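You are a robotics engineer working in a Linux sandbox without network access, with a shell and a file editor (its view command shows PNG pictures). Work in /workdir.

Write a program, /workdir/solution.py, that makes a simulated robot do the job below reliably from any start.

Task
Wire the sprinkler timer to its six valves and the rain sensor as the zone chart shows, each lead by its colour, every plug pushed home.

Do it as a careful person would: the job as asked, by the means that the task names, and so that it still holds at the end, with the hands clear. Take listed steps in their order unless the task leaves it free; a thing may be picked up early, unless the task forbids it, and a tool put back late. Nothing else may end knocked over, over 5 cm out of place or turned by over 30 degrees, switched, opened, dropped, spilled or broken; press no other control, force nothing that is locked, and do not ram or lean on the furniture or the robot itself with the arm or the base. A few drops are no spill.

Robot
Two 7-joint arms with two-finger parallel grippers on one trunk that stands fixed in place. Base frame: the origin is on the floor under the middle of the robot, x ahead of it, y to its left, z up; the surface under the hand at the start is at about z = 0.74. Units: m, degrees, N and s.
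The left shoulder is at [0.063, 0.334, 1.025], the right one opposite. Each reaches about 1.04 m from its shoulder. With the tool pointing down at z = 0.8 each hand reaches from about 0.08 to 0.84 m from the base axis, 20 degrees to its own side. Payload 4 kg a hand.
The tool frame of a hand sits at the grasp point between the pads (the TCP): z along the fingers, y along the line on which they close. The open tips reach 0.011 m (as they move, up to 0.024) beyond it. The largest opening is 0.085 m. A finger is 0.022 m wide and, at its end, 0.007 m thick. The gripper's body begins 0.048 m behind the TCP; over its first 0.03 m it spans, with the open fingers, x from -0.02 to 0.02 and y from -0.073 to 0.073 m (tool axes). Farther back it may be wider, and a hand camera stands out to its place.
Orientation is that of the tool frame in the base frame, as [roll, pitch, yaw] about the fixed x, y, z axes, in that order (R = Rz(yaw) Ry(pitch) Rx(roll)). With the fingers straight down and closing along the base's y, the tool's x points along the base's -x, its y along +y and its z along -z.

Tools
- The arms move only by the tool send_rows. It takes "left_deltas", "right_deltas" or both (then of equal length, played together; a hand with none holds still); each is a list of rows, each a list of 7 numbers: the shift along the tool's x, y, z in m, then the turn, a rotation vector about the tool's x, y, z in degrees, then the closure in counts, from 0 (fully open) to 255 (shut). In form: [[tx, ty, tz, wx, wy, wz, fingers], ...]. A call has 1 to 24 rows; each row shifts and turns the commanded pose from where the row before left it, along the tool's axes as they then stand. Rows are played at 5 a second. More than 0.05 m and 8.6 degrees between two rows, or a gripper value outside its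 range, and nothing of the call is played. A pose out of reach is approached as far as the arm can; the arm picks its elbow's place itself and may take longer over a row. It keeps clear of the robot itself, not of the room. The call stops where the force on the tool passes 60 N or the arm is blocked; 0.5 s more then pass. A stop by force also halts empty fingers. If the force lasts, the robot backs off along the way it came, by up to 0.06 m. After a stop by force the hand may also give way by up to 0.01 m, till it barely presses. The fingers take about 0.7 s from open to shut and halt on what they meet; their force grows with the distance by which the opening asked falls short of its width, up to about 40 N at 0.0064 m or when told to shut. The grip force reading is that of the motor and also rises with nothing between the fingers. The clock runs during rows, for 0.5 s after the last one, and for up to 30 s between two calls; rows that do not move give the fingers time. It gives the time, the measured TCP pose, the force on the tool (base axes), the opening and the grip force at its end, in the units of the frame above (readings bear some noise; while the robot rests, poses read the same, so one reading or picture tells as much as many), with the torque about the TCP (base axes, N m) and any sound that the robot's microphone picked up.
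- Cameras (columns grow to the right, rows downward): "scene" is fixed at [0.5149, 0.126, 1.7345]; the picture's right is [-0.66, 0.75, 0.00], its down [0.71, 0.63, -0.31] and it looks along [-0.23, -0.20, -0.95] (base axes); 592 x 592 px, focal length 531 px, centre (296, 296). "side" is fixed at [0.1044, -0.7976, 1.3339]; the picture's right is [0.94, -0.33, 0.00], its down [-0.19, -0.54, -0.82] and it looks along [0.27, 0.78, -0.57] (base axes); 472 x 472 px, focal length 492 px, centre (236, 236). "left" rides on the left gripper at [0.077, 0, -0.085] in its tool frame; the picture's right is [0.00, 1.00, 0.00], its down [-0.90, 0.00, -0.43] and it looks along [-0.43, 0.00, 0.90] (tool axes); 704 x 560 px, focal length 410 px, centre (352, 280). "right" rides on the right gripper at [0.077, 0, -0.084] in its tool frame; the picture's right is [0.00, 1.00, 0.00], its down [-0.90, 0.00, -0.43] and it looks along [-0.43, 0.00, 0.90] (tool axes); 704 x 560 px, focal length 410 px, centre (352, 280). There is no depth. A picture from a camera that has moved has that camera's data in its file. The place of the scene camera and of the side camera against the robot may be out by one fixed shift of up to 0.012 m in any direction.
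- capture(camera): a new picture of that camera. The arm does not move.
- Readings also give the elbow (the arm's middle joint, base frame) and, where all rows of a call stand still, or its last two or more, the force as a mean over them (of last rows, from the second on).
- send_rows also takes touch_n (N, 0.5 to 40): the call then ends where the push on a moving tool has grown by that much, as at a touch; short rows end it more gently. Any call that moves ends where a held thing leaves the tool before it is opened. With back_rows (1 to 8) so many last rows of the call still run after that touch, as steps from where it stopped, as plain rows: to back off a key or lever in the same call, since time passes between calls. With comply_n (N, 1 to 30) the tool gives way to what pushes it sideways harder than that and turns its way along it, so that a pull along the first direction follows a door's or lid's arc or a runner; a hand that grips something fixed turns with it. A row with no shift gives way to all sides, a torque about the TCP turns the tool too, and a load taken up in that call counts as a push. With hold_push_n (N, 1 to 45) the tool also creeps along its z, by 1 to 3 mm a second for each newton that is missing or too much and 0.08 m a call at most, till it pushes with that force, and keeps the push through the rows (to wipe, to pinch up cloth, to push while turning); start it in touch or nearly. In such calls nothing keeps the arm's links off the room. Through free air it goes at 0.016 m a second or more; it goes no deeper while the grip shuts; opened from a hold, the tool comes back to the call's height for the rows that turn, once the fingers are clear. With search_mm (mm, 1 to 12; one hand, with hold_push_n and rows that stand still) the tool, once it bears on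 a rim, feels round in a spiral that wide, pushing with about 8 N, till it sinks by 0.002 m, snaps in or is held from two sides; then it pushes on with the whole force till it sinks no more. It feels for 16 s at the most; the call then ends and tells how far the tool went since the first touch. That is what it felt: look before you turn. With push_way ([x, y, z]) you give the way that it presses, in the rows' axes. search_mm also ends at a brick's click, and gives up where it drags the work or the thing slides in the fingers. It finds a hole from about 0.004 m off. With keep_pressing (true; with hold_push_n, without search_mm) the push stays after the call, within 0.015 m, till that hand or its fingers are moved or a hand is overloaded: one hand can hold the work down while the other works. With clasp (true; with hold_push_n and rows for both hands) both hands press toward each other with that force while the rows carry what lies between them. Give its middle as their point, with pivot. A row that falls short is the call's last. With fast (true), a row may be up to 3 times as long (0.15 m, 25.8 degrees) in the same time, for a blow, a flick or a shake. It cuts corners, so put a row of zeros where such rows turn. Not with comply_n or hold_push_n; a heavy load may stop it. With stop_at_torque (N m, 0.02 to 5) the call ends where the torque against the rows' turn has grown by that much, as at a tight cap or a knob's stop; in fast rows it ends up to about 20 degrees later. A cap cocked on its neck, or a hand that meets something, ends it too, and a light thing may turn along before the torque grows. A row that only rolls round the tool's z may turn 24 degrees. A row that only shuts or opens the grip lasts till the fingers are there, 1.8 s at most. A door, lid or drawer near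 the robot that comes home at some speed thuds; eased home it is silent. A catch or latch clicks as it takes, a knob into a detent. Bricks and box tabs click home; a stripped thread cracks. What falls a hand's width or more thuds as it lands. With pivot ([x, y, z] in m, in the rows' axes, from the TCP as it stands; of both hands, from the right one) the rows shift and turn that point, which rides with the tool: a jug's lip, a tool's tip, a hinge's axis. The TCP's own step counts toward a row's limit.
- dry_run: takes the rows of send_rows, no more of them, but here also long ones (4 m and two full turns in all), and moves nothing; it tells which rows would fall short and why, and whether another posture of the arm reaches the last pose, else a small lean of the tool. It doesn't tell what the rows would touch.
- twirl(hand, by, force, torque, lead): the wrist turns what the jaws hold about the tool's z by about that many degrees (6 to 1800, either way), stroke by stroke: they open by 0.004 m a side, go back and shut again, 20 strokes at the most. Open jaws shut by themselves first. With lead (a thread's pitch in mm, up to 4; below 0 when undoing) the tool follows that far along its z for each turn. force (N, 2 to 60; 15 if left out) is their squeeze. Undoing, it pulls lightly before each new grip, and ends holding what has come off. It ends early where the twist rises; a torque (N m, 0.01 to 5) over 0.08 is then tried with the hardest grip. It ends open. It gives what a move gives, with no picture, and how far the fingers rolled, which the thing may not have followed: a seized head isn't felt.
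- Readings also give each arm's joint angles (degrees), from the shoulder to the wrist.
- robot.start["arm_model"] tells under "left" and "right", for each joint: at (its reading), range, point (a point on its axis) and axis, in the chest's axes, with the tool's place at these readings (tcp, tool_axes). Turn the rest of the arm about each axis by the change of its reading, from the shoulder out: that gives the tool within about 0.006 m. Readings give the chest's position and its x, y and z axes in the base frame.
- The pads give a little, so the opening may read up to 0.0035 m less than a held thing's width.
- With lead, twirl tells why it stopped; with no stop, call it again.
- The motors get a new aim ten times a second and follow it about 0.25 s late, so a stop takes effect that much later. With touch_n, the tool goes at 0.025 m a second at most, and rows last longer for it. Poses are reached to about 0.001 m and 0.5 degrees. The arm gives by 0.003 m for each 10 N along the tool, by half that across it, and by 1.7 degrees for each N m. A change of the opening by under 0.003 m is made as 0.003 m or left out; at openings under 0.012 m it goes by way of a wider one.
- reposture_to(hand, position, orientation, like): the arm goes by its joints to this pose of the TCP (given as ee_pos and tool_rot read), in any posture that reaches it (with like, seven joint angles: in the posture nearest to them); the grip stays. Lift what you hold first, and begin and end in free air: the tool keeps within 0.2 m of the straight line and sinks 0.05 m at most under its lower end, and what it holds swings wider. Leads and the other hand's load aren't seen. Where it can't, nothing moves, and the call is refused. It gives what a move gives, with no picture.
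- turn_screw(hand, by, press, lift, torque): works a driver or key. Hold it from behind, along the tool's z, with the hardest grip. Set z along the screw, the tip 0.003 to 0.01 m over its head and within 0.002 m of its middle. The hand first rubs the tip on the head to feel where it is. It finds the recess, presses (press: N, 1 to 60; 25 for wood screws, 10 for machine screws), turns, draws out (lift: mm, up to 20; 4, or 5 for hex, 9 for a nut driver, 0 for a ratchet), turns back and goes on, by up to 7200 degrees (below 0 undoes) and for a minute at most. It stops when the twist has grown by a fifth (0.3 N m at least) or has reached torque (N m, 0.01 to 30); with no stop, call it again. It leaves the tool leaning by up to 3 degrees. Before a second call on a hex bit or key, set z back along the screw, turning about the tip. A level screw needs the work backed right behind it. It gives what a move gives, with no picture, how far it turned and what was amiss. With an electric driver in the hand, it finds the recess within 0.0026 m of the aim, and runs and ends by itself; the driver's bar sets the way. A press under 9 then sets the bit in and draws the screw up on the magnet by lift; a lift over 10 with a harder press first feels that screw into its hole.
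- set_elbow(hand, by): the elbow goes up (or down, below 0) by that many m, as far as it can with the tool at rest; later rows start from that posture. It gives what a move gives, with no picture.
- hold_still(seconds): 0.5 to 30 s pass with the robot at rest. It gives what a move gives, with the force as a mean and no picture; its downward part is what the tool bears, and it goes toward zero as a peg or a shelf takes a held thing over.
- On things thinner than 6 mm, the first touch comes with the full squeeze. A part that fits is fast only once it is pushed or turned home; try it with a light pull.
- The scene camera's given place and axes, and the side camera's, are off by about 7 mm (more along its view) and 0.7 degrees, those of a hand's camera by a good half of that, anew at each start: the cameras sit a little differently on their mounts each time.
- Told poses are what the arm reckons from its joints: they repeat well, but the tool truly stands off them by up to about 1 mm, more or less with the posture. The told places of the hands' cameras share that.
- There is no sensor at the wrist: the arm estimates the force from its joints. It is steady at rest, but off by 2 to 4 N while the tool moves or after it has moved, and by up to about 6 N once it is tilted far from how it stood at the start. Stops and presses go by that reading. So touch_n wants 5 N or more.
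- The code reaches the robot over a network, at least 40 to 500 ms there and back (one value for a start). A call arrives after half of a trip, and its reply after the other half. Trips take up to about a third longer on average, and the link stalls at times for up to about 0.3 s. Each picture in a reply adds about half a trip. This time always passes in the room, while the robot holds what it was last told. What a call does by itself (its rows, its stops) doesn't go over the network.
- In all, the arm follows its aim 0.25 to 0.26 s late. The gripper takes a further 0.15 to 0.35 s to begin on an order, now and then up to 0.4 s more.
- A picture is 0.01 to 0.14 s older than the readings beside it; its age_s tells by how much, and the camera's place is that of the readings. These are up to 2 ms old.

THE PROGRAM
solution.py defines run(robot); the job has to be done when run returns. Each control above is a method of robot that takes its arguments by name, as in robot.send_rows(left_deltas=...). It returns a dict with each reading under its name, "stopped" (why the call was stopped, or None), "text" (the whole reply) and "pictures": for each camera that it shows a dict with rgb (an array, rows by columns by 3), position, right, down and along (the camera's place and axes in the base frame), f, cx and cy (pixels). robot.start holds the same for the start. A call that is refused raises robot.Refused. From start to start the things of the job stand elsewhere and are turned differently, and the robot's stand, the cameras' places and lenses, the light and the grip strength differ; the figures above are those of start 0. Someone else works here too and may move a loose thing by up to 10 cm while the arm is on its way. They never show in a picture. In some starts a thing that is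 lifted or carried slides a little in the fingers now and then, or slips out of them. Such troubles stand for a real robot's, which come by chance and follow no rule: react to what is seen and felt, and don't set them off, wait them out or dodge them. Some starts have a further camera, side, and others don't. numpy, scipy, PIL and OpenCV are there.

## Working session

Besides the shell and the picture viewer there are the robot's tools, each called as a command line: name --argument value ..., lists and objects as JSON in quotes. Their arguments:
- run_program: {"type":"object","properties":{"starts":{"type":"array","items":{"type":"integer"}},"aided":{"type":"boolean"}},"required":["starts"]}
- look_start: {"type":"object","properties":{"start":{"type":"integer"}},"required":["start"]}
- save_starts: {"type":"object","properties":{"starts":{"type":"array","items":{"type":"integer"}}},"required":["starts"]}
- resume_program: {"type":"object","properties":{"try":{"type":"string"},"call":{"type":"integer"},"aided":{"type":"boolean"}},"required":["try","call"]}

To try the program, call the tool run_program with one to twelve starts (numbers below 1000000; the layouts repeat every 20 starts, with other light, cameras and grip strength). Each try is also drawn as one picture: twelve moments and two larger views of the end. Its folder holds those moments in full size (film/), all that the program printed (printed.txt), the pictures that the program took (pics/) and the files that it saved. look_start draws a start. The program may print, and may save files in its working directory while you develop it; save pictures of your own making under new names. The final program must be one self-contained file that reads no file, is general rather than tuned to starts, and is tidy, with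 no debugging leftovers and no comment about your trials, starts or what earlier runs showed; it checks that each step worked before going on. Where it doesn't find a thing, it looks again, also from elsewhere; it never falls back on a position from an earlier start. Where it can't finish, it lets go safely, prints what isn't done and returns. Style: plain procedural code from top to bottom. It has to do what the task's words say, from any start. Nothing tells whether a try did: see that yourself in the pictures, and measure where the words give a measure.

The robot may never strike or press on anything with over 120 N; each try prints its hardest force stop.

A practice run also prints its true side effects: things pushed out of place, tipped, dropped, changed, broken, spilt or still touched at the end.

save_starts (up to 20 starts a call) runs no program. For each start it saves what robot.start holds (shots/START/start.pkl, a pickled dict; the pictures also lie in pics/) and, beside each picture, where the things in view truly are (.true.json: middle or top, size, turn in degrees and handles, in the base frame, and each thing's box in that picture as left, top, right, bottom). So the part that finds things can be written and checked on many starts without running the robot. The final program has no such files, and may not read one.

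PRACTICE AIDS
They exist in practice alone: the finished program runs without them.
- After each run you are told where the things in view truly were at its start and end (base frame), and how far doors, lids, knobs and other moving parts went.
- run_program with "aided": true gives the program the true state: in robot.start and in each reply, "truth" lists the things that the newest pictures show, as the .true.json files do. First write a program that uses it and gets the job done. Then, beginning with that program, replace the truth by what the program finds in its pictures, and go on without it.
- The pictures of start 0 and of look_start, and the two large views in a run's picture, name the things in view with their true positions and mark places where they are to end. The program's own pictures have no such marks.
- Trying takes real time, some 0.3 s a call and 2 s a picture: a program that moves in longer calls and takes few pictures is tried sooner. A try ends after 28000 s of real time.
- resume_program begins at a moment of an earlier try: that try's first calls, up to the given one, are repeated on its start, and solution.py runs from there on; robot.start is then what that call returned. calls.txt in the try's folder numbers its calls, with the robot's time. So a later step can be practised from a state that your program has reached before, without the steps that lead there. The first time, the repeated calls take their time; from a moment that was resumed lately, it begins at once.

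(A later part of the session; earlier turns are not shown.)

```bash
cd /workdir && cmp keep/final_027.py solution.py && echo same && sed -n 420,780p solution.py
```

```text
same
            bars.append((middle, angle + 90 * (size[1] > size[0])))
    return bars


def read_chart(view):
    """For the ports from left to right, the valve whose colour the chart shows in that row; None if unclear."""
    whites = [valve for valve in range(7) if is_white(valve)]
    options = {valve: find_bars(view, valve) for valve in range(7) if valve not in whites}
    if len(whites) > 1 or not all(options.values()):
        return None
    centre = np.median([np.mean([middle for middle, _ in bars], axis=0) for bars in options.values()], axis=0)
    bars = {valve: min(options[valve], key=lambda bar: np.linalg.norm(bar[0] - centre)) for valve in options}
    angles = np.array([angle for _, angle in bars.values()])
    slant = np.angle(np.exp(2j * np.radians(angles)).sum()) / 2
    down = np.array([-np.sin(slant), np.cos(slant)])
    down *= -np.sign(down @ (Z @ view["axes"])[:2])
    order = sorted(bars, key=lambda valve: down @ bars[valve][0])
    gaps = np.diff([down @ bars[valve][0] for valve in order])
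    gaps = gaps / np.median(gaps)
    wide = np.flatnonzero(gaps > 1.5)
    if np.abs(wrap(2 * (angles - np.degrees(slant)))).max() > 20 or np.abs(gaps - gaps.round().clip(1, 2)).max() > 0.3:
        return None
    if len(wide) > len(whites):
        return None
    white_row = wide[0] + 1 if len(wide) else len(order)
    return order[:white_row] + whites + order[white_row:]


# ---------------------------------------------------------------- finding plugs

def plug_pattern():
    """Points of a plug's outline as (along the pin, across, weight): inside counts for, outside against."""
    inside = [(a, b) for a in (-10, -6, -2, 2, 6, 10) for b in (-4.5, 0, 4.5)]
    inside += [(a, 0) for a in (-15, -19, -23, -27, -31)]
    outside = [(a, b) for a in (-9, -3, 3, 9) for b in (-11, 11)]
    outside += [(a, b) for a in (-26, -21, -17, 17, 21) for b in (-6.5, 6.5)] + [(28, -2), (28, 2)]
    return np.array([(a / 1000, b / 1000, 1 / len(inside)) for a, b in inside]
                    + [(a / 1000, b / 1000, -1 / len(outside)) for a, b in outside])


def match_at(view, points):
    return map_coordinates(view["match"], np.moveaxis(project(view, points), -1, 0)[::-1], order=1)


def plug_score(view, centres, pin):
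    """For each centre, up to 1, how well a plug there with its pin along this direction fits the view."""
    along, across, weight = plug_pattern().T
    sideways = np.cross(pin, centres - view["place"])
    sideways /= np.linalg.norm(sideways, axis=1, keepdims=True)
    points = centres[:, None] + along[:, None] * pin + across[:, None] * sideways[:, None]
    return match_at(view, points) @ weight


def mark_colour(view, valve, distance):
    """The view with a map of how well each pixel matches a lead's colour, blurred by 1 mm at this distance."""
    return dict(view, match=cv2.GaussianBlur(likeness(view, valve), (0, 0), 0.001 * view["f"] / distance))


def mark_changes(view, before):
    """The view with maps of how much each pixel's brightness, and its tint, differ from an earlier picture."""
    now, then = (np.log(cv2.GaussianBlur(each["rgb"], (0, 0), 1) + 15) for each in (view, before))
    change = now - then - np.median(now - then, axis=(0, 1))
    maps = (np.abs(change).max(axis=2) - 0.04) / 0.1, (np.ptp(change, axis=2) - 0.08) / 0.15
    return [dict(view, match=cv2.GaussianBlur(np.clip(each, 0, 1), (0, 0), 1.5)) for each in maps]


def box_grid(middle, half, step):
    ticks = [np.arange(-round(reach / step), round(reach / step) + 1) * step for reach in half]
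    return middle + np.stack(np.meshgrid(*ticks, indexing="ij"), axis=-1).reshape(-1, 3)


def best_plug(views, centres, pins):
    """Score, centre and pin direction of the candidate that fits all the views best."""
    for view in views:
        centres = centres[match_at(view, centres) > 0.5]
    if not len(centres):
        return 0, None, None
    scores = np.array([np.mean([plug_score(view, centres, pin) for view in views], axis=0) for pin in pins])
    i, j = np.unravel_index(scores.argmax(), scores.shape)
    return scores[i, j], centres[j], pins[i]


def cable_score(view, centre, pin):
    """Up to 1, how well a thin line of the lead's colour runs on from the back of a lying plug."""
    best = 0
    for bend in range(-12, 13):
        ways = np.array([turn(Z, bend * step) @ -pin for step in range(12)])
        line = centre - 0.022 * pin - 0.003 * Z + np.cumsum(0.004 * ways, axis=0)
        beside = 0.006 * np.cross(Z, ways)
        flanks = np.maximum(match_at(view, line + beside), match_at(view, line - beside))
        best = max(best, np.mean(match_at(view, line) - flanks))
    return best


def clear_of_board(view, points):
    """For each point on the table: does the camera see it past the board and the plugs that stand in it?"""
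    board = state["board"][view["hand"]]
    clear = np.ones(len(points), bool)
    for height in (LYING_HEIGHT, PORT_HEIGHT + SEATED_HEIGHT, VALVE_HEIGHT + SEATED_HEIGHT):
        share = (height - LYING_HEIGHT) / (view["place"][2] - board[2] - LYING_HEIGHT)
        local = (points + share * (view["place"] - points) - board[:3]) @ turn(Z, board[3])
        clear &= (np.abs(local[:, 0]) > ROW_GAP / 2 + 0.02) | (np.abs(local[:, 1]) > 3 * VALVE_PITCH + 0.015)
    return clear


def lying_plugs(view, middle, half):
    """The plugs that lie within a level rectangle in this view, best first, as (score, centre, pin direction)."""
    centres = box_grid(middle, (*half, 0), 0.002)
    centres = centres[clear_of_board(view, centres)]
    for step in (X, -X, Y, -Y):
        centres = centres[match_at(view, centres + 0.003 * step) > 0.5]
    if not len(centres):
        return []
    pins = np.array([heading(angle) for angle in range(0, 360, 10)])
    scores = np.array([plug_score(view, centres, pin) for pin in pins])
    found = []
    while scores.max() > 0.55 and len(found) < 12:
        i, j = np.unravel_index(scores.argmax(), scores.shape)
        near = np.linalg.norm(centres - centres[j], axis=1) < 0.014
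        options = []
        for pin in (pins[i], -pins[i]):
            score, centre, pin = best_plug([view], box_grid(centres[j], (0.004, 0.004, 0), 0.001),
                                           [turn(Z, angle) @ pin for angle in range(-12, 13, 3)])
            options.append(((2 * score + cable_score(view, centre, pin)) / 3, centre, pin))
        found.append(max(options, key=lambda option: option[0]))
        scores[:, near] = 0
    return sorted([plug for plug in found if plug[0] > 0.6], key=lambda plug: -plug[0])[:2]


def hanging_plug(view, before, valve, guess, ahead):
    """Where a plug hangs, near the guess and in the upright plane along ahead; None if it is not seen there."""
    centres = guess + box_grid(0, (0.05, 0, 0.03), 0.001) @ frame(Z, ahead).T
    pins = [unit(lean * ahead - Z) for lean in (-0.15, -0.07, 0, 0.07, 0.15)]
    marks = mark_changes(view, before) + [mark_colour(view, valve, 0.2)]
    score, centre, pin, marked = max(((*best_plug([each], centres, pins), each) for each in marks),
                                     key=lambda fit: fit[0])
    if score < 0.75:
        return None
    near = centres[np.linalg.norm(centres - centre, axis=1) < 0.005]
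    return np.average(near, axis=0, weights=np.maximum(plug_score(marked, near, pin) - score + 0.1, 0))


def stray_plug(views, valve, guess):
    """Where the plug of a bent lead hangs, anywhere round the guess, from two views; None if it is not seen."""
    leans = np.arange(-2, 3) * 0.35
    score, centre, _ = best_plug([mark_colour(view, valve, 0.2) for view in views],
                                 box_grid(guess + 0.03 * Z, (0.09, 0.09, 0.045), 0.002),
                                 [unit([x, y, -1]) for x in leans for y in leans])
    return centre if score > 0.7 else None


# ---------------------------------------------------------------- grips and meeting places

def pick_grip(centre, pin, approach):
    """The tool pose that holds a plug crosswise by its front half, with the camera on the cable's side."""
    return centre + 0.014 * pin - 0.0185 * approach, frame(approach, -pin)


def catch_grip(centre, pin, approach):
    """The same, but deeper between the fingers and with the camera on the pin's side."""
    return centre + 0.014 * pin - 0.005 * approach, frame(approach, pin)


def rear_grip(centre, pin, camera_side):
    """The tool pose that holds a plug by its rear half, pin first, as for pushing it in."""
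    return centre - 0.021 * pin, frame(pin, camera_side)


def shifted(tool_pose, shift):
    return tool_pose[0] + shift, tool_pose[1]


def backed(tool_pose, distance):
    return shifted(tool_pose, -distance * tool_pose[1][:, 2])


def arm_line(hand, place, axes):
    """Points along an arm from its foot to its hand, or None where the pose is out of comfortable reach."""
    angles = posture(hand, place, axes)
    if angles is None or angles[3] > 135:
        return None
    corners = [*arm_chain(hand, angles)[2][[0, 1, 3, 5]], place - 0.2 * axes[:, 2]]
    return np.concatenate([np.linspace(a, b, 8) for a, b in zip(corners, corners[1:])])


def clearance(poses):
    lines = [arm_line(hand, *poses[hand]) for hand in HANDS]
    if any(line is None for line in lines):
        return 0
    return np.linalg.norm(lines[0][:, None] - lines[1], axis=2).min()


def lying_grip(hand, centre, pin):
    """The least lean with which a hand reaches a lying plug, and the tool pose; the pose is None if there is none."""
    outward = centre - state["start"]["arm_model"][hand]["point"][1]
    for askew in (0, 12, -12):
        for lean in sorted(range(-18, 19, 3), key=abs):
            place, axes = pick_grip(centre + 0.0003 * abs(lean) * Z, pin, turn(np.cross(Z, outward), lean) @ -Z)
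            grip = place, axes @ turn(Z, askew)
            if posture(hand, *grip) is not None:
                return abs(lean) + abs(askew), grip
    return 90, None


def crosswise(feeder, ahead, pin=-Z):
    """The direction in which the feeding hand points when the other one faces this way."""
    return SIDE[feeder] * unit(np.cross(pin, ahead))


def loop_overlap(point):
    """How far a point lies, seen from above, within the reach of the loops that the wired leads make."""
    sockets = socket_points(state["board"]["left"])
    middles = [(sockets[lead["port"]] + sockets[7 + lead["valve"]]) / 2
               for lead in state["leads"] if len(lead["plugged"]) == 2]
    return max([0] + [LOOP_REACH - np.hypot(*(point - middle)[:2]) for middle in middles])


def side_meeting(feeder, far_plug):
    """Where, beside the board, the first plug changes hands: its place and pin, and the way the taker faces.

    The other plug is to hang clear of the loops, near where it lies, with room for both arms."""
    taker, side = OTHER[feeder], SIDE[feeder]
    spots = box_grid(np.array([0.46, state["board"][feeder][1] + 0.28 * side, 0.895]), (0.15, 0.06, 0), 0.015)
    for spot in sorted(spots, key=lambda spot: np.hypot(*(spot - far_plug)[:2]) + 10 * loop_overlap(spot)):
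        for angle in range(-10, 41, 5):
            ahead = heading(side * angle)
            across = crosswise(feeder, ahead)
            centre, pin = spot + HANG_BEHIND * ahead, turn(np.cross(ahead, Z), 55) @ -Z
            taking, catching = rear_grip(centre, pin, ahead), catch_grip(spot, -Z, across)
            lifting = shifted(taking, HANG_LIFT * Z)
            stages = [(pick_grip(centre, pin, across), taking), (catching, lifting),
                      (shifted(catching, 0.1 * Z), lifting), (backed(catching, 0.11), lifting)]
            if all(clearance({feeder: a, taker: b}) > 0.21 for a, b in stages):
                return centre, pin, ahead
    return None


def high_meeting(feeder, port):
    """The same for the second plug: above the plugged leads, leaning so that both hands come from above."""
    ahead = heading(-15 * SIDE[feeder])
    across = crosswise(feeder, ahead)
    centre = (port - 0.11 * ahead - 0.04 * across) * [1, 1, 0] + 1.02 * Z
    return centre, turn(np.cross(Z, across), 40) @ -Z, ahead


# ---------------------------------------------------------------- looking round

def rise(robot, hand, height):
    place, axes = pose(hand)
    return place[2] > height - 0.01 or move(robot, {hand: (np.append(place[:2], height), axes)}, 0.15)


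def park(robot, hand):
    rise(robot, hand, 1.03)
    rest = np.array([0.42, 0.36 * SIDE[hand], 1.08]), frame(-Z, X)
    return arrived(hand, *rest) or swing(robot, hand, *rest)


def survey(robot, target, distance):
    """Find the board near a target, measure it and both cameras, and take the colours of the valve caps."""
    state["mount"] = {hand: np.zeros(6) for hand in HANDS}
    park(robot, "right")
    first = look_at(robot, "left", target, 0.42, 180, 25)
    board = find_board(first) if first else None
    if board is None:
        return False
    views = [first]
    for hand in HANDS:
        park(robot, OTHER[hand])
        for azimuth, tilt in ((-90, 25), (0, 25), (90, 25), (180, 45)):
            view = look_at(robot, hand, board[:3] + 0.06 * Z, distance, azimuth, tilt)
            views += [view] if view else []
    if not fit_board(views, board):
        return False
    learn_face(views)
    read_caps(views)
    return True


def find_chart(robot):
    """The valve for each port as the chart behind the board shows it, or None."""
    for hand in reversed(HANDS):
        park(robot, OTHER[hand])
        for aside, distance, tilt in ((0, 0.42, 50), (0.08, 0.46, 55), (-0.08, 0.46, 45), (0, 0.52, 60), (0, 0.36, 40)):
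            view = look_at(robot, hand, state["board"][hand][:3] + [0.26, aside, 0.11], distance, 180, tilt)
            chart = view and read_chart(view)
            if chart:
                return chart
    return None


def overview(robot, hand, spot=(0, 0.3, 0.26)):
    """A picture of the table on this hand's side of the board, from a spot given as (ahead, outward, up)."""
    rise(robot, hand, 1.0)
    swing(robot, hand, state["board"][hand][:3] + np.multiply(spot, [1, SIDE[hand], 1]), frame(-Z, SIDE[hand] * Y))
    set_fingers(robot, hand, NARROW)
    return look(robot, hand)


def plugs_beside(view, valve):
    """The plugs in this valve's colour that an overview shows on its side of the board."""
    middle = state["board"][view["hand"]][:3] + [0, 0.27 * SIDE[view["hand"]], LYING_HEIGHT]
    return lying_plugs(mark_colour(view, valve, 0.35), middle, (0.22, 0.28))


def plan_leads(robot, chart):
    """The leads in working order: side by side, from far to near, each picked up by the hand on its side."""
    seen = {}
    for hand in HANDS:
        park(robot, OTHER[hand])
        view = overview(robot, hand)
        seen[hand] = [plugs_beside(view, valve) for valve in range(7)]
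    leads = []
    for port, valve in enumerate(chart):
        feeder = max(HANDS, key=lambda hand: sum(plug[0] for plug in seen[hand][valve]))
        leads.append({"port": port, "valve": valve, "feeder": feeder, "taker": OTHER[feeder], "plugged": [], "picks": 0,
                      "distance": max((plug[1][0] for plug in seen[feeder][valve]), default=0)})
    return sorted(leads, key=lambda lead: (SIDE[lead["feeder"]], -lead["distance"]))


# ---------------------------------------------------------------- pushing a plug home

def socket_of(lead, end):
    """The mouth of the lead's port or valve socket."""
    return socket_points(state["board"][lead["taker"]])[lead["port"] if end == "port" else 7 + lead["valve"]]


def aim_offsets():
    """Offsets in tool axes that cover the ground round a socket, likeliest first."""
    lattice = [0.003 * np.array([i + j / 2, 0.8 * j, 0]) for i in range(-4, 5) for j in range(-2, 3)]
    return sorted(lattice, key=lambda offset: np.hypot(offset[0], 1.3 * offset[1]))[:21]


def press(robot, hand, lowest, firm_below=0):
    """Press down in short, yielding steps till the plug snaps home or sinks no more, then ease off.

    Below the height firm_below, the press goes on up to its full force even where the plug has stopped."""
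    step = {hand + "_deltas": [[0, 0, 0.002, 0, 0, 0, SHUT]], "comply_n": 3}
    idle, trace, home = state["reading"][hand + "_contact_force"][2], [], False
    aimed = height = pose(hand)[0][2]
    while has_plug(hand) and height > lowest:
        push = note(robot.send_rows(**step))[hand + "_contact_force"][2] - idle
        aimed, height = aimed - 0.002, pose(hand)[0][2]
        stalled = any(3 < old < push - 7 and then - height < 0.00007 * (push - old) for then, old in trace)
        trace.append((height, push))
        if home or push > 50 or state["reading"]["stopped"]:
            home = home or heard("snap")
            break
        home = heard("snap")
        if stalled and height > firm_below and not home:
            break
    if not state["reading"]["stopped"]:
        note(robot.send_rows(**{hand + "_deltas": [[0, 0, float(aimed - height), 0, 0, 0, SHUT]]}))
    return home


def shed_leads(robot, hand, pitch):
    """Take the plug round its socket, just above the rim, so that any lead caught under it slips off."""
    angles = np.radians(np.arange(0, 541, 30))
    ring = np.column_stack([np.cos(angles), np.sin(angles)]) * [0.016, min(0.016, pitch - 0.027)]
    shifts = np.diff(np.vstack([[0, 0], ring, [0, 0]]), axis=0)
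```

```bash
cd /workdir && sed -n 780,1091p solution.py
```

```text
    shifts = np.diff(np.vstack([[0, 0], ring, [0, 0]]), axis=0)
    rows = [[*map(float, shift), 0, 0, 0, 0, SHUT] for shift in shifts]
    note(robot.send_rows(**{hand + "_deltas": rows}, touch_n=12))


def seat(robot, hand, place, axes, pitch, attempt):
    """Feel the height of a socket's rim with the pin, clear the way, find the hole and push the plug home."""
    move(robot, {hand: (place + 0.007 * (-1) ** attempt * axes[:, 1] + 0.02 * Z, axes)}, 0.05)
    if press(robot, hand, place[2] - 0.012):
        return True
    rim = pose(hand)[0][2]
    if rim < place[2]:
        return False
    for count, offset in enumerate(aim_offsets()):
        aim = np.append((place + axes @ offset)[:2], rim + 0.0012), axes
        move(robot, {hand: shifted(pose(hand), 0.002 * Z)}, 0.04)
        move(robot, {hand: aim}, 0.04)
        if count == 0:
            shed_leads(robot, hand, pitch)
            move(robot, {hand: aim}, 0.04)
        home = press(robot, hand, rim - 0.02, rim - (0.0065 if attempt < 2 else 0.0015))
        if home or not has_plug(hand) or pose(hand)[0][2] < rim - 0.0015:
            return home
    return False


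def insert(robot, lead, end, ahead):
    """The taker pushes its plug home in the lead's port or valve, lets go and rises."""
    taker, pitch = lead["taker"], {"port": PORT_PITCH, "valve": VALVE_PITCH}[end]
    place, axes = rear_grip(socket_of(lead, end) + SEATED_HEIGHT * Z, -Z, ahead)
    if not move(robot, {taker: (place + 0.05 * Z, axes)}, 0.1):
        return False
    for attempt in range(3):
        if has_plug(taker) and seat(robot, taker, place, axes, pitch, attempt):
            lead["plugged"].append(end)
            set_fingers(robot, taker, NARROW)
            move(robot, {taker: shifted(pose(taker), 0.04 * Z)}, 0.06)
            break
        move(robot, {taker: (np.append(pose(taker)[0][:2], place[2] + 0.022), axes)}, 0.04)
    move(robot, {taker: (np.append(place[:2], 1.0), axes)}, 0.15)
    return end in lead["plugged"]


# ---------------------------------------------------------------- the steps for one lead

def hanging_poses(lead):
    """The poses in which the taker holds the lead up and the feeder holds its hanging plug."""
    centre, pin, ahead = lead["meeting"]
    across = crosswise(lead["feeder"], ahead)
    hanging = centre - HANG_BEHIND * ahead - 0.011 * Z + 0.002 * across
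    return hanging, {lead["taker"]: shifted(rear_grip(centre, pin, ahead), HANG_LIFT * Z),
                     lead["feeder"]: catch_grip(hanging, -Z, across)}


def lay_down(robot, lead, hand):
    """Bring the plug in this hand down on the table beside the board, leaning as far as the arm's reach asks."""
    board, port = state["board"][hand], socket_of(lead, "port")
    side = np.sign(port[1] - board[1]) if lead["plugged"] else SIDE[lead["feeder"]]
    spot = board[:3] + [0.05, 0.23 * side, 0.035]
    outward = spot - state["start"]["arm_model"][hand]["point"][1]
    for lean in range(0, 61, 10):
        down = turn(np.cross(outward, Z), lean) @ -Z
        axes = frame(down, SIDE[hand] * Y if hand == lead["feeder"] else X)
        above = np.append(spot[:2], max(pose(hand)[0][2], 0.92))
        if posture(hand, above, axes) is not None:
            break
    park(robot, OTHER[hand])
    move(robot, {hand: (above, axes)}, 0.1)
    move(robot, {hand: (spot, axes)}, 0.08, touch_n=11)


def let_go(robot, lead):
    """Lay whatever the hands hold on the table, and open them."""
    feeder = lead["feeder"]
    if all(map(holds, HANDS)):
        move(robot, hanging_poses(lead)[1], 0.1)
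        set_fingers(robot, feeder, HALF_OPEN)
        move(robot, {feeder: backed(pose(feeder), 0.11)}, 0.1)
    for hand in sorted(HANDS, key=holds):
        if holds(hand):
            lay_down(robot, lead, hand)
        if state["fingers"][hand] == SHUT:
            set_fingers(robot, hand, NARROW)
            move(robot, {hand: backed(pose(hand), 0.06)}, 0.1)


def find_lead(robot, lead):
    """The lead's lying plugs, looked for from several spots and on both sides of the board."""
    spots = [(0, 0.3, 0.26), (0.08, 0.2, 0.3), (-0.08, 0.22, 0.3), (0, 0.42, 0.32), (-0.08, 0.08, 0.32)]
    for feeder in (lead["feeder"], lead["taker"]):
        park(robot, OTHER[feeder])
        for spot in np.roll(spots, -(lead["picks"] // 2), axis=0):
            plugs = plugs_beside(overview(robot, feeder, spot), lead["valve"])
            if plugs:
                lead.update(feeder=feeder, taker=OTHER[feeder])
                return plugs
    return []


def grasp(robot, hand, grip):
    """Come down round a lying plug and shut on it; a finger that lands on another lead first brushes it aside."""
    over = shifted(grip, 0.018 * Z)
    if not (roll(robot, hand, grip[1]) and move(robot, {hand: over}, 0.05, touch_n=12)):
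        return False
    for _ in range(3):
        move(robot, {hand: grip}, 0.03, touch_n=14)
        if pose(hand)[0][2] < grip[0][2] + 0.0095:
            break
        set_fingers(robot, hand, AJAR)
        move(robot, {hand: over}, 0.05)
        set_fingers(robot, hand, NARROW)
    set_fingers(robot, hand, SHUT)
    if not has_plug(hand):
        set_fingers(robot, hand, NARROW)
    return has_plug(hand)


def pick(robot, lead):
    """The feeder finds the lead and lifts a plug crosswise, coming and going on the outer side of any loop."""
    let_go(robot, lead)
    plugs = find_lead(robot, lead)
    lead["picks"] += 1
    if not plugs:
        return False
    feeder, taker, side = lead["feeder"], lead["taker"], SIDE[lead["feeder"]]
    plugs.sort(key=lambda plug: lying_grip(feeder, *plug[1:])[0] + plug[1][0], reverse=lead["picks"] % 2 == 0)
    _, centre, pin = plugs[0]
    grip = lying_grip(feeder, centre, pin)[1]
    lead["meeting"] = (high_meeting(feeder, socket_of(lead, "port")) if lead["plugged"]
                       else side_meeting(feeder, plugs[-1][1]))
    if grip is None or lead["meeting"] is None:
        return False
    outward = loop_overlap(grip[0]) * side * Y
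    aside = shifted(grip, outward + 0.15 * Z + 0.07 * side * np.cross(Z, pin))
    if not (roll(robot, feeder, grip[1]) and move(robot, {feeder: aside})):
        return False
    if not lead["plugged"]:
        swing(robot, taker, *shifted(rear_grip(*lead["meeting"]), -0.24 * side * Y + 0.14 * Z))
    views = [mark_colour(look(robot, feeder), lead["valve"], 0.26)]
    for way in (outward, 0):
        if not move(robot, {feeder: shifted(grip, way + 0.07 * Z)}, 0.05, touch_n=12):
            return False
    views.append(mark_colour(look(robot, feeder), lead["valve"], 0.2))
    plugs = lying_plugs(views[1], centre, (0.016, 0.016))
    if not plugs:
        return False
    _, centre, pin = plugs[0]
    score, found, _ = best_plug(views, box_grid(centre, (0.008, 0.008, 0.014), 0.001), [pin])
    grip = lying_grip(feeder, found if score > 0.7 and abs(found[2] - centre[2]) > 0.0055 else centre, pin)[1]
    if grip is None or not grasp(robot, feeder, grip):
        return False
    move(robot, {feeder: shifted(pose(feeder), outward + 0.125 * Z - 0.02 * pin)}, 0.12)
    return roll(robot, feeder, frame(-Z, side * Y)) and has_plug(feeder)


def hand_over(robot, lead, centre, pin, ahead):
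    """The taker grips the feeder's plug from behind; then the feeder lets go and draws back."""
    feeder, taker = lead["feeder"], lead["taker"]
    grip = shifted(rear_grip(centre, pin, ahead), (state["board"][taker] - state["board"][feeder])[:3])
    state["fingers"][taker] = HALF_OPEN
    if not (move(robot, {taker: backed(grip, 0.06)}) and has_plug(feeder) and move(robot, {taker: grip}, 0.06)):
        return False
    set_fingers(robot, taker, SHUT)
    if not has_plug(taker):
        set_fingers(robot, taker, HALF_OPEN)
        move(robot, {taker: backed(grip, 0.06)}, 0.06)
        return False
    set_fingers(robot, feeder, NARROW)
    move(robot, {feeder: backed(pose(feeder), 0.11)}, 0.12)
    if lead["plugged"]:
        move(robot, {feeder: shifted(pose(feeder), 0.14 * SIDE[feeder] * Y)})
    return has_plug(taker)


def first_handover(robot, lead):
    """The plug that the feeder has picked up changes hands."""
    centre, pin, ahead = lead["meeting"]
    if lead["plugged"]:
        rise(robot, lead["feeder"], centre[2] - 0.04)
    return (move(robot, {lead["feeder"]: pick_grip(centre, pin, crosswise(lead["feeder"], ahead, pin))}, 0.12)
            and move(robot, {lead["taker"]: shifted(backed(rear_grip(centre, pin, ahead), 0.06), 0.09 * Z)})
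            and hand_over(robot, lead, centre, pin, ahead))


def catch(robot, lead):
    """The taker lifts the lead till its other plug hangs free, and the feeder takes that plug crosswise."""
    feeder, taker, ahead = lead["feeder"], lead["taker"], lead["meeting"][2]
    guess, poses = hanging_poses(lead)
    watching, top = shifted(backed(poses[feeder], 0.11), 0.075 * Z), poses[taker]
    state["fingers"][feeder] = OPEN
    if np.linalg.norm((pose(taker)[0] - top[0])[:2]) > 0.03:
        if not (rise(robot, taker, top[0][2]) and move(robot, {taker: top, feeder: watching}, 0.1)):
            return False
    if not (move(robot, {feeder: watching}) and lift(robot, taker, shifted(top, -0.155 * Z))):
        return False
    before = look(robot, feeder)
    if not (lift(robot, taker, shifted(top, -0.098 * Z), 0.005) and lift(robot, taker, top)):
        return False
    view = look(robot, feeder)
    found = hanging_plug(view, before, lead["valve"], guess, ahead)
    if found is None:
        move(robot, {feeder: backed(poses[feeder], 0.13)}, 0.1)
        found = stray_plug([view, look(robot, feeder)], lead["valve"], guess)
    if found is None or not has_plug(taker):
        return False
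    grip = shifted(poses[feeder], found - guess - 0.001 * Z)
    if move(robot, {feeder: backed(grip, 0.06)}, 0.1) and move(robot, {feeder: grip}, 0.08):
        set_fingers(robot, feeder, SHUT)
    if not has_plug(feeder):
        set_fingers(robot, feeder, OPEN)
        move(robot, {feeder: backed(grip, 0.11)}, 0.1)
    return has_plug(feeder)


def sight_board(robot, lead, end, ahead, others):
    """The taker looks down at the timer from over a socket, from further spots if need be."""
    height = {"port": 0.252, "valve": 0.182}[end]
    for aside, tilt in ((0, 12), (0.04, 20), (-0.04, 20)):
        over = socket_of(lead, end) + height * Z + aside * np.cross(Z, ahead)
        goals = {lead["taker"]: rear_grip(over, turn(np.cross(ahead, Z), tilt) @ -Z, ahead), **others}
        if move(robot, goals, 0.1) and follow_board(look(robot, lead["taker"])):
            return True
    return False


def plug_port(robot, lead):
    """Both hands carry the lead over the board, and the taker pushes its plug into the timer."""
    feeder, taker = lead["feeder"], lead["taker"]
    centre, pin, ahead = lead["high"] = high_meeting(feeder, socket_of(lead, "port"))
    holding = catch_grip(centre, pin, crosswise(feeder, ahead, pin))
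    place, axes = pose(feeder)
    raised = np.append(place[:2], holding[0][2]), turn(axes[:, 1], 40) @ axes
    if place[2] < holding[0][2] - 0.05 and not lift(robot, feeder, raised):
        move(robot, {feeder: backed(pose(feeder), 0.05)}, 0.05)
        return False
    if not sight_board(robot, lead, "port", ahead, {feeder: shifted(holding, -0.02 * ahead)}):
        return False
    centre, pin, ahead = lead["high"] = high_meeting(feeder, socket_of(lead, "port"))
    goals = {taker: rear_grip(socket_of(lead, "port") + 0.122 * Z, -Z, ahead),
             feeder: catch_grip(centre, pin, crosswise(feeder, ahead, pin))}
    return move(robot, goals, 0.1) and all(map(has_plug, HANDS)) and insert(robot, lead, "port", ahead)


def second_handover(robot, lead):
    """The plug that the feeder has caught changes hands."""
    centre, pin, ahead = lead["high"]
    feeder, taker = lead["feeder"], lead["taker"]
    clear = socket_of(lead, "port") + 0.06 * crosswise(feeder, ahead) + 0.312 * Z
    state["fingers"][taker] = NARROW
    return (arrived(feeder, *catch_grip(centre, pin, crosswise(feeder, ahead, pin)))
            and move(robot, {taker: rear_grip(clear, pin - Z, ahead)})
            and move(robot, {taker: backed(rear_grip(centre, pin, ahead), 0.11)})
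            and hand_over(robot, lead, centre, pin, ahead))


def plug_valve(robot, lead):
    ahead = heading(state["board"][lead["taker"]][3])
    return sight_board(robot, lead, "valve", ahead, {}) and insert(robot, lead, "valve", ahead)


def next_step(lead, last):
    """What to do next, going by what the hands hold and what is plugged in."""
    feeding, taking = has_plug(lead["feeder"]), has_plug(lead["taker"])
    if taking:
        return plug_valve if lead["plugged"] else plug_port if feeding else catch
    if feeding and last in (pick, first_handover):
        return first_handover
    if feeding and last in (plug_port, second_handover):
        return second_handover
    return pick


def wire(robot, lead):
    """Plug in both ends of one lead, going on from whatever state a failed step leaves."""
    step, outcomes = None, []
    while len(lead["plugged"]) < 2 and len(outcomes) < 30 and sum(not worked for _, worked in outcomes) < 8:
        step = pick if outcomes[-2:] == [(step, False)] * 2 else next_step(lead, step)
        outcomes.append((step, bool(step(robot, lead))))
    let_go(robot, lead)


# ---------------------------------------------------------------- the job

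def inspect(robot, leads):
    """Look at the board from both sides, and count no end as plugged in whose socket is seen to be empty."""
    park(robot, "right")
    for azimuth in (0, 180):
        view = look_at(robot, "left", state["board"]["left"][:3] + 0.08 * Z, 0.38, azimuth, 25)
        if view and follow_board(view):
            for lead in leads:
                lead["plugged"] = [end for end in lead["plugged"]
                                   if find_hole(view, socket_of(lead, end), 0.002) is None]


def run(robot):
    state.update(start=robot.start, reading=robot.start, fingers={hand: OPEN for hand in HANDS})
    chart = None
    for x, y, distance in ((0.43, 0, 0.31), (0.45, 0.15, 0.34), (0.45, -0.15, 0.29), (0.55, 0, 0.32)):
        chart = chart or survey(robot, np.array([x, y, 0.8]), distance) and find_chart(robot)
    if chart:
        leads = state["leads"] = plan_leads(robot, chart)
        for lead in leads:
            wire(robot, lead)
        inspect(robot, leads)
        for lead in leads:
            for end in sorted({"port", "valve"} - set(lead["plugged"])):
                print(f"Not done: the lead for port {lead['port'] + 1} is not plugged in at its {end}.")
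    else:
        print("Not done: the timer and its zone chart could not be made out, so no lead is wired.")
    for hand in HANDS:
        park(robot, hand)
```

```bash
cd /workdir && cat src/t_inj.py; wc runs/028_start7/printed.txt; ls runs/028_start7; cut -c1-200 runs/028_start7/printed.txt | head -150
```

```text
import os
SCEN = {'F1': ('first_handover', 1, 'feeder'), 'F2': ('catch', 2, 'taker'), 'F2b': ('catch', 7, 'taker'),
        'F3': ('plug_port', 2, 'feeder'), 'F4': ('plug_port', 2, 'taker'), 'F5': ('second_handover', 1, 'feeder'),
        'F6': ('plug_valve', 1, 'taker'), 'G1': 'catch', 'G2': 'plug_port', 'G3': 'plug_valve', 'G4': 'first_handover', 'G5': 'second_handover'}
INJ = {'name': None, 'step': None, 'n': 0, 'lead': None, 'left': 0}
class Faulty:
    def __init__(self, robot):
        self.robot, self.start, self.Refused = robot, robot.start, robot.Refused
    def __getattr__(self, name):
        return getattr(self.robot, name)
    def send_rows(self, **kw):
        r = self.robot.send_rows(**kw)
        sc = SCEN.get(INJ['name'])
        if isinstance(sc, tuple) and INJ['left'] and INJ['step'] == sc[0]:
            INJ['n'] += 1
            if INJ['n'] == sc[1]:
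                h = INJ['lead'][sc[2]]; INJ['left'] = 0
                print('INJECT drop', INJ['name'], h)
                self.robot.send_rows(**{h + '_deltas': [[0, 0, 0, 0, 0, 0, 60]] * 8})
                r = self.robot.send_rows(**{h + '_deltas': [[0, 0, 0, 0, 0, 0, 255]]})
        return r
def wrap_step(name):
    f = globals()[name]
    def g(robot, lead):
        INJ['step'], INJ['n'] = name, 0
        return f(robot, lead)
    g.__name__ = name
    globals()[name] = g
for _n in ('pick', 'first_handover', 'catch', 'plug_port', 'second_handover', 'plug_valve'): wrap_step(_n)
def wrap_fail(name, bad):
    f = globals()[name]
    def g(*a):
        if SCEN.get(INJ['name']) == INJ['step'] and INJ['left']:
            INJ['left'] -= 1; print('INJECT fail', INJ['name'], name); return bad
        return f(*a)
    globals()[name] = g
wrap_fail('hanging_plug', None); wrap_fail('insert', False); wrap_fail('hand_over', False)
def run(robot):
    k = 0
    while True:
        try: os.mkdir(f'/workdir/tmp/cnt/{k}'); break
        except FileExistsError: k += 1
    names = PLAN[k % len(PLAN)]
    print('SCENARIO', k, names)
    robot = Spy(Faulty(robot))
    state.update(start=robot.start, reading=robot.start, fingers={hand: OPEN for hand in HANDS})
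    chart = survey(robot, np.array([0.43, 0, 0.8]), 0.31) and find_chart(robot)
    leads = state["leads"] = plan_leads(robot, chart)
    for lead, name in zip([leads[i] for i in (0, 3, 5)], names):
        state["colour"] = COL[lead["valve"]]
        dbg("==== LEAD", state["colour"], name)
        INJ.update(name=name, lead=lead, left=1 if name[0] == 'F' else 2)
        wire(robot, lead)
        dbg('RESULT', name, state['colour'], lead['plugged'])
    for hand in HANDS: park(robot, hand)
    dbg((" " * 100 + "\n") * 40)
_A = ['F1', 'F2', 'F2b', 'F4', 'G1', 'F5', 'F6', 'G4']
PLAN = [[_A[k % 8], _A[(k + 3) % 8], _A[(k + 5) % 8]] for k in range(12)]
  1166  19102 106175 runs/028_start7/printed.txt
calls.txt
film
film.png
pics
printed.txt
solution.py
SCENARIO 10 ['F2b', 'F5', 'G4']
  #1 7.5 repo r [0.4202, -0.3595, 1.0803] [-180, 0, 0] F [-0.3, 0.6, -0.3] w 0.0852 q [-8, 7, -4, 92, 0, 80, 4] 
  #2 9.8 repo l [0.3284, 0.0002, 1.0957] [-180, 0, -180] F [1.8, -0.2, -0.2] w 0.0852 q [49, 16, -2, 79, 0, 86, 129] 
  #4 capture left
  #5 16.5 repo l [0.4288, -0.0929, 0.9955] [180, -1, -90] F [-1.3, -0.5, 0.9] w 0.0852 q [49, 36, 0, 64, -1, 79, 42] 
  #7 capture left
  #8 22.6 repo l [0.4838, -0.038, 0.9955] [-180, -1, 0] F [0.2, -1.3, -0.3] w 0.0852 q [41, 36, 0, 64, 0, 79, -41] 
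  #10 capture left
  #11 29.1 repo l [0.4287, 0.0168, 0.9954] [-180, -1, 90] F [-1.7, -0.5, 0.0] w 0.0852 q [42, 26, 2, 82, -1, 73, -130] 
  #13 capture left
  #14 42.6 repo l [0.3108, -0.0376, 0.9647] [-180, 19, 180] F [-0.6, -0.6, 1.1] w 0.0852 q [65, 18, -4, 104, 24, 53, 98] 
  #16 capture left
  #17 45.5 send l [0.3107, -0.0381, 1.03] [-180, 19, -180] F [0.0, -1.7, 1.3] w 0.0852 q [66, 14, -2, 97, 21, 63, 103] 
  #18 51.2 repo l [0.42, 0.3607, 1.0801] [180, 0, 0] F [-1.0, -1.5, -0.8] w 0.0852 q [-4, 7, 2, 93, 0, 80, 5] 
  #19 58.4 repo r [0.4291, -0.0932, 0.9948] [180, -1, -90] F [-1.7, -1.7, -0.6] w 0.0852 q [33, 20, 0, 91, 0, 69, -123] 
  #21 capture right
  #22 64.8 repo r [0.4835, -0.038, 0.9949] [180, -1, 0] F [-0.7, -0.1, -0.8] w 0.0852 q [34, 30, -1, 76, 1, 74, -36] 
  #24 capture right
  #25 71.0 repo r [0.429, 0.0162, 0.9951] [180, 0, 90] F [0.4, -1.7, -1.6] w 0.0852 q [41, 29, -3, 78, 1, 73, 46] 
  #27 capture right
  #28 75.8 repo r [0.3102, -0.0382, 0.9648] [180, 20, -180] F [-0.3, -0.5, -0.8] w 0.0852 q [62, 10, -1, 116, 24, 48, 102] 
  #30 capture right
BOARD {'left': array([ 0.4318, -0.0339,  0.7401,  6.1909]), 'right': array([ 0.4332, -0.0342,  0.7401,  6.1909])} {'left': array([ 0.0027,  0.0013, -0.0009, -0.0016,  0.0011,  0.0036]), 'right': array
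  #31 79.8 repo r [0.4772, -0.0347, 1.0748] [180, 24, 180] F [-0.7, -1.3, -3.0] w 0.0852 q [44, 15, -1, 89, 20, 60, 127] 
  #33 capture right
CHART [1, 4, 0, 5, 2, 3, 6]
  #34 88.2 repo r [0.4204, -0.3598, 1.0801] [180, 0, 0] F [-0.8, -1.5, -0.7] w 0.0852 q [-2, 7, 4, 93, 0, 80, 6] 
  #35 94.2 repo l [0.4316, 0.2658, 0.9997] [180, 0, 90] F [-0.9, 0.3, -0.4] w 0.0852 q [12, 12, 2, 102, -1, 66, -99] 
  #36 95.8 send l [0.4316, 0.2657, 0.9998] [180, 0, 90] F [-1.0, 0.2, -0.3] w 0.0268 q [12, 12, 2, 102, -1, 66, -99] 
  #37 capture left
  #38 98.1 send l [0.4315, 0.266, 1.0305] [180, 0, 90] F [-1.0, 0.6, -0.2] w 0.0268 q [12, 11, 2, 98, 0, 72, -99] 
  #39 104.1 repo l [0.42, 0.3601, 1.0803] [180, 0, 0] F [-0.9, -1.0, 0.2] w 0.0268 q [-6, 7, -1, 93, 0, 80, 5] 
  #40 109.6 repo r [0.4335, -0.3346, 0.9998] [180, 0, -90] F [0.2, -0.3, -0.4] w 0.0852 q [2, 12, 3, 102, -1, 66, -88] 
  #41 111.4 send r [0.4335, -0.3346, 0.9999] [180, 0, -90] F [0.2, -0.3, -0.5] w 0.0264 q [2, 12, 3, 102, -1, 66, -88] 
  #42 capture right
PLAN 1 right {'left': [], 'right': [0.96, 0.95]}
PLAN 4 right {'left': [], 'right': [0.95, 0.95]}
PLAN 0 left {'left': [0.93, 0.93], 'right': []}
PLAN 5 right {'left': [], 'right': [0.97, 0.94]}
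PLAN 2 left {'left': [0.98, 0.94], 'right': []}
PLAN 3 left {'left': [0.97, 0.94], 'right': []}
PLAN 6 left {'left': [0.94, 0.91], 'right': []}
==== LEAD purple F2b
-- pick
  #43 113.0 repo r [0.4335, -0.3346, 0.9999] [180, 0, -90] F [0.2, -0.3, -0.5] w 0.0264 q [2, 12, 3, 102, -1, 66, -88] 
  #44 113.8 send r [0.4335, -0.3346, 0.9999] [180, 0, -90] F [0.2, -0.3, -0.5] w 0.0264 q [2, 12, 3, 102, -1, 66, -88] 
  #45 capture right
        T [] INHAND []
PLUGS [(np.float64(0.9759184112688283), array([ 0.5072, -0.2772,  0.7556]), array([0., 1., 0.])), (np.float64(0.9385034123880288), array([ 0.4712, -0.2772,  0.7556]), array([0., 1., 0.]))]
MEET 15 [ 0.563  -0.2997  0.895 ] [-0.0022 -0.007   0.1394] 0
  #46 116.2 send r [0.5423, -0.2627, 0.9249] [180, 0, -90] F [-0.3, -0.2, -1.8] w 0.0264 q [7, 30, 0, 89, 0, 61, -98] 
  #47 122.5 repo l [0.546, -0.0554, 1.0475] [-180, -55, -15] F [-1.2, 0.9, 0.7] w 0.0268 q [53, 21, 1, 107, 83, 30, -106] 
  #48 capture right
        T [] INHAND []
  #49 127.8 send r [0.4711, -0.2641, 0.8438] [-180, 0, -90] F [-0.1, 0.3, -1.3] w 0.0264 q [9, 30, 0, 109, 0, 41, -99] 
  #50 128.6 send r [0.4714, -0.2632, 0.8442] [180, 0, -90] F [-0.4, 0.5, -1.9] w 0.0264 q [9, 30, 0, 109, 0, 42, -99] 
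  #51 capture right
        T [] INHAND []
NEAR (np.float64(0.9719209038577509), array([ 0.4712, -0.2772,  0.7556]), array([0., 1., 0.])) STEREO 0.9924 [0. 0. 1.]
  #52 131.8 send r [0.4712, -0.2636, 0.7922] [-180, 0, -90] F [-0.4, 0.2, 1.2] w 0.0264 q [9, 36, 0, 112, 0, 33, -99] 
  #53 133.8 send r [0.4712, -0.2632, 0.7739] [-180, 0, -90] F [0.6, -0.7, -0.6] w 0.0264 q [8, 38, -1, 112, 1, 30, -100] 
  #54 135.2 send r [0.4712, -0.2632, 0.774] [-180, 0, -90] F [0.7, -0.6, -0.5] w 0.0132 q [9, 38, -1, 112, 1, 30, -100] 
  #55 137.6 send r [0.4718, -0.2829, 0.8993] [-180, 0, -90] F [-0.6, -1.4, -1.3] w 0.0132 q [6, 24, 0, 106, 0, 50, -96] 
  #56 capture right
        T [] INHAND []

-- first_handover
  #57 142.9 send r [0.5694, -0.3203, 0.8866] [90, -35, 165] F [1.0, -1.6, 4.6] w 0.0127 q [-34, 69, 0, 88, -72, 97, -148] 
  #58 145.3 send l [0.4993, -0.2828, 1.0302] [-180, -55, -15] F [0.6, 1.0, -0.3] w 0.0268 q [67, 44, -7, 69, 68, 52, -93] 
  #59 146.9 send l [0.4984, -0.2827, 0.9416] [-180, -55, -15] F [-0.5, 0.8, 1.3] w 0.0516 q [69, 50, -3, 74, 74, 46, -106] 
  #60 149.1 send l [0.5447, -0.2947, 0.9077] [180, -55, -15] F [-0.6, 1.1, -0.1] w 0.0516 q [66, 56, -2, 68, 75, 43, -105] 
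  #61 150.5 send l [0.5449, -0.2945, 0.9076] [180, -55, -15] F [-0.5, 1.9, -0.3] w 0.0132 q [66, 56, -2, 68, 75, 43, -105] 
  #62 151.7 send r [0.5694, -0.3202, 0.8868] [91, -35, 165] F [1.0, -1.5, 4.7] w 0.0268 q [-34, 69, 0, 88, -72, 97, -148] 
  #63 153.9 send r [0.5413, -0.4268, 0.8875] [91, -35, 165] F [-0.4, -0.7, 4.1] w 0.0268 q [-43, 72, 3, 77, -66, 107, -152] 
  #64 capture left
        T [] INHAND []

-- catch
  #65 158.4 send r [0.4753, -0.3933, 0.9449] [7, 90, 82] F [1.5, -3.0, 4.6] w 0.0852 q [-62, 64, -24, 95, -49, 88, -31] 
  #66 164.2 send l [0.547, -0.2946, 1.0328] [179, -55, -14] F [-2.0, -0.2, 0.3] w 0.0132 q [62, 48, -9, 60, 66, 52, -86] 
  #67 capture right
        T [] INHAND []
  #68 169.7 send l [0.5457, -0.2945, 1.0552] [180, -55, -14] F [-0.5, 0.6, -0.1] w 0.0132 q [62, 47, -10, 58, 65, 54, -83] 
  #69 175.1 send l [0.5452, -0.2941, 1.0787] [-180, -55, -15] F [0.0, 1.5, 1.1] w 0.0127 q [62, 46, -11, 55, 63, 56, -79] 
  #70 178.1 send l [0.5453, -0.2943, 1.0893] [-180, -55, -15] F [-1.2, 1.4, -0.6] w 0.0127 q [62, 46, -11, 54, 62, 57, -77] 
  #71 182.8 send l [0.5452, -0.2961, 1.1868] [-180, -55, -16] F [-1.0, -1.0, 0.5] w 0.0127 q [63, 46, -14, 37, 57, 68, -62] 
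  #72 capture right
        T [] INHAND []
DANGLE 0.997 [ 0.5055 -0.2823  0.881 ] [ 0.  0. -3.]
INJECT drop F2b left
  #73 189.9 send r [0.4896, -0.3453, 0.8669] [-168, 90, -93] F [0.5, -3.2, 5.4] w 0.0852 q [-57, 73, -24, 96, -50, 79, -23] 
  #74 191.9 send r [0.5041, -0.2877, 0.8669] [-176, 90, -101] F [0.0, -2.4, 2.4] w 0.0852 q [-54, 74, -27, 101, -54, 72, -20] 
  #75 193.5 send r [0.5041, -0.2874, 0.8669] [-176, 90, -101] F [0.0, -2.4, 2.5] w 0.0 q [-54, 74, -27, 101, -54, 72, -20] 
  #76 capture right
        T [] INHAND []

  #77 195.2 send r [0.5041, -0.2874, 0.8669] [-177, 90, -102] F [-0.1, -2.4, 2.4] w 0.0852 q [-54, 74, -27, 101, -54, 72, -20] 
  #78 197.6 send r [0.4754, -0.3934, 0.8668] [174, 90, -111] F [0.0, 0.3, 3.6] w 0.0852 q [-61, 74, -22, 91, -46, 85, -26] 
FAILED catch
-- pick
  #79 199.0 send l [0.5455, -0.2958, 1.1869] [-180, -55, -16] F [-1.8, 0.3, 0.6] w 0.0268 q [62, 46, -13, 37, 57, 68, -62] 
  #80 200.6 send l [0.4976, -0.2826, 1.2208] [-180, -55, -16] F [0.3, -0.3, 0.1] w 0.0268 q [66, 40, -13, 41, 57, 71, -64] 
  #81 204.8 repo l [0.4195, 0.3603, 1.0802] [-180, 0, 0] F [0.2, -1.1, 0.6] w 0.0268 q [-5, 7, 0, 93, 0, 80, 5] 
  #82 207.0 send r [0.4755, -0.393, 1.0004] [-173, 90, -98] F [3.0, -1.8, 3.5] w 0.0852 q [-63, 57, -26, 96, -51, 90, -36] 
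  #83 210.9 repo r [0.433, -0.334, 1.0001] [180, 0, -90] F [1.2, -1.3, 0.4] w 0.0852 q [-2, 12, -1, 102, 0, 66, -90] 
  #84 212.7 send r [0.4332, -0.3341, 1.0004] [180, 0, -90] F [1.1, -1.5, 0.4] w 0.0264 q [-2, 12, -1, 102, 0, 66, -90] 
  #85 capture right
        T [] INHAND []
PLUGS [(np.float64(0.8199714346718602), array([ 0.4872, -0.2882,  0.7556]), array([ 0.8387, -0.5446,  0.    ])), (np.float64(0.7359991229810415), array([ 0.4492, -0.2462,  0.7556]), array([0.5592, 0.8
MEET 15 [ 0.503  -0.2697  0.895 ] [-0.0042 -0.008   0.1394] 0
  #86 225.6 repo r [0.4337, -0.334, 1.0005] [-180, 0, 147] F [0.3, 0.1, -1.1] w 0.0264 q [-4, 12, -4, 102, 1, 66, 146] 
  #87 227.2 send r [0.4598, -0.3548, 0.9237] [-180, 0, 147] F [-0.5, -1.7, 0.0] w 0.0264 q [-4, 20, -1, 106, 1, 54, 150] 
  #88 233.9 repo l [0.4861, -0.0253, 1.0467] [180, -55, -15] F [-0.8, -0.1, 0.2] w 0.0268 q [57, 15, -2, 117, 87, 35, -114] 
  #89 capture right
        T [] INHAND []
  #90 239.2 send r [0.499, -0.2952, 0.8439] [180, 0, 147] F [0.0, -1.3, -1.2] w 0.0264 q [4, 32, -1, 104, 0, 44, 143] 
  #91 240.0 send r [0.4988, -0.2956, 0.844] [180, 0, 147] F [-1.0, -0.6, -1.6] w 0.0264 q [4, 32, 0, 105, 0, 43, 142] 
  #92 capture right
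        T [] INHAND []
NEAR (np.float64(0.891046872519461), array([ 0.4872, -0.2882,  0.7556]), array([ 0.809 , -0.5878,  0.    ])) STEREO 0.9883 [ 1.  0. -3.]
  #93 243.2 send r [0.498, -0.2967, 0.7919] [180, 0, 144] F [1.0, -0.4, -0.4] w 0.0264 q [4, 38, 0, 107, 0, 36, 140] 
  #94 244.9 send r [0.4985, -0.2967, 0.7736] [-180, 0, 144] F [-0.6, -0.3, 1.9] w 0.0264 q [4, 40, 0, 107, 0, 33, 140] 
  #95 246.3 send r [0.4987, -0.2966, 0.774] [-180, 0, 144] F [-0.4, -0.1, 1.7] w 0.0132 q [4, 40, 0, 107, 0, 33, 140] 
  #96 248.7 send r [0.4832, -0.2845, 0.8992] [-180, 0, 144] F [-0.3, -1.3, -0.9] w 0.0132 q [6, 25, 0, 103, 0, 51, 138] 
  #97 capture right
        T [] INHAND []

  #98 261.3 repo r [0.4827, -0.2845, 0.8997] [-180, 0, -90] F [0.1, -0.3, -0.9] w 0.0132 q [7, 25, 2, 104, -1, 51, -95] 
-- first_handover
  #99 266.5 send r [0.5101, -0.2911, 0.8864] [90, -35, 165] F [0.6, -1.7, 2.4] w 0.0132 q [-34, 66, 2, 102, -71, 96, -136] 
  #100 269.0 send l [0.4379, -0.2523, 1.0317] [-180, -55, -15] F [-0.5, 0.3, 2.1] w 0.0268 q [70, 38, -8, 80, 71, 55, -102] 
  #101 270.6 send l [0.4375, -0.2529, 0.9413] [-180, -55, -15] F [0.0, 0.3, 0.8] w 0.052 q [73, 45, -4, 86, 79, 50, -116] 
  #102 272.8 send l [0.4854, -0.2648, 0.9072] [-180, -55, -15] F [-1.4, -0.3, -0.7] w 0.052 q [70, 50, -3, 81, 81, 45, -116] 
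  #103 274.4 send l [0.4848, -0.2653, 0.9072] [180, -55, -15] F [-1.0, -0.3, 0.8] w 0.0137 q [69, 50, -3, 82, 81, 45, -116] 
  #104 275.4 send r [0.5097, -0.2904, 0.8866] [90, -35, 165] F [0.1, -2.1, 3.7] w 0.0268 q [-34, 66, 2, 102, -71, 96, -136] 
  #105 277.6 send r [0.4808, -0.3972, 0.8867] [90, -35, 165] F [2.2, -1.4, 6.1] w 0.0268 q [-46, 68, 2, 92, -61, 102, -142] 
  #106 capture left
        T [] INHAND []

-- catch
  #107 282.1 send r [0.417, -0.3627, 0.9455] [-124, 90, -50] F [0.4, -3.4, 4.4] w 0.0852 q [-66, 61, -22, 108, -48, 84, -22] 
  #108 287.9 send l [0.4857, -0.2641, 1.0317] [180, -55, -15] F [-0.6, 0.4, 0.6] w 0.0132 q [67, 41, -8, 75, 70, 52, -97] 
  #109 capture right
        T [] INHAND []
  #110 293.5 send l [0.4857, -0.2641, 1.055] [179, -55, -14] F [1.2, -1.2, 0.8] w 0.0132 q [66, 40, -9, 72, 67, 54, -93] 
  #111 298.9 send l [0.4851, -0.2639, 1.0779] [179, -55, -15] F [-0.5, 0.2, -2.3] w 0.0132 q [66, 38, -10, 70, 65, 55, -89] 
  #112 302.1 send l [0.4848, -0.264, 1.0892] [179, -55, -15] F [0.5, -0.4, -0.6] w 0.0127 q [66, 38, -10, 69, 65, 56, -87] 
  #113 306.8 send l [0.4865, -0.2653, 1.1876] [-180, -55, -15] F [0.8, 0.4, -0.7] w 0.0127 q [65, 36, -13, 54, 58, 66, -72] 
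  #114 capture right
        T [] INHAND []
```

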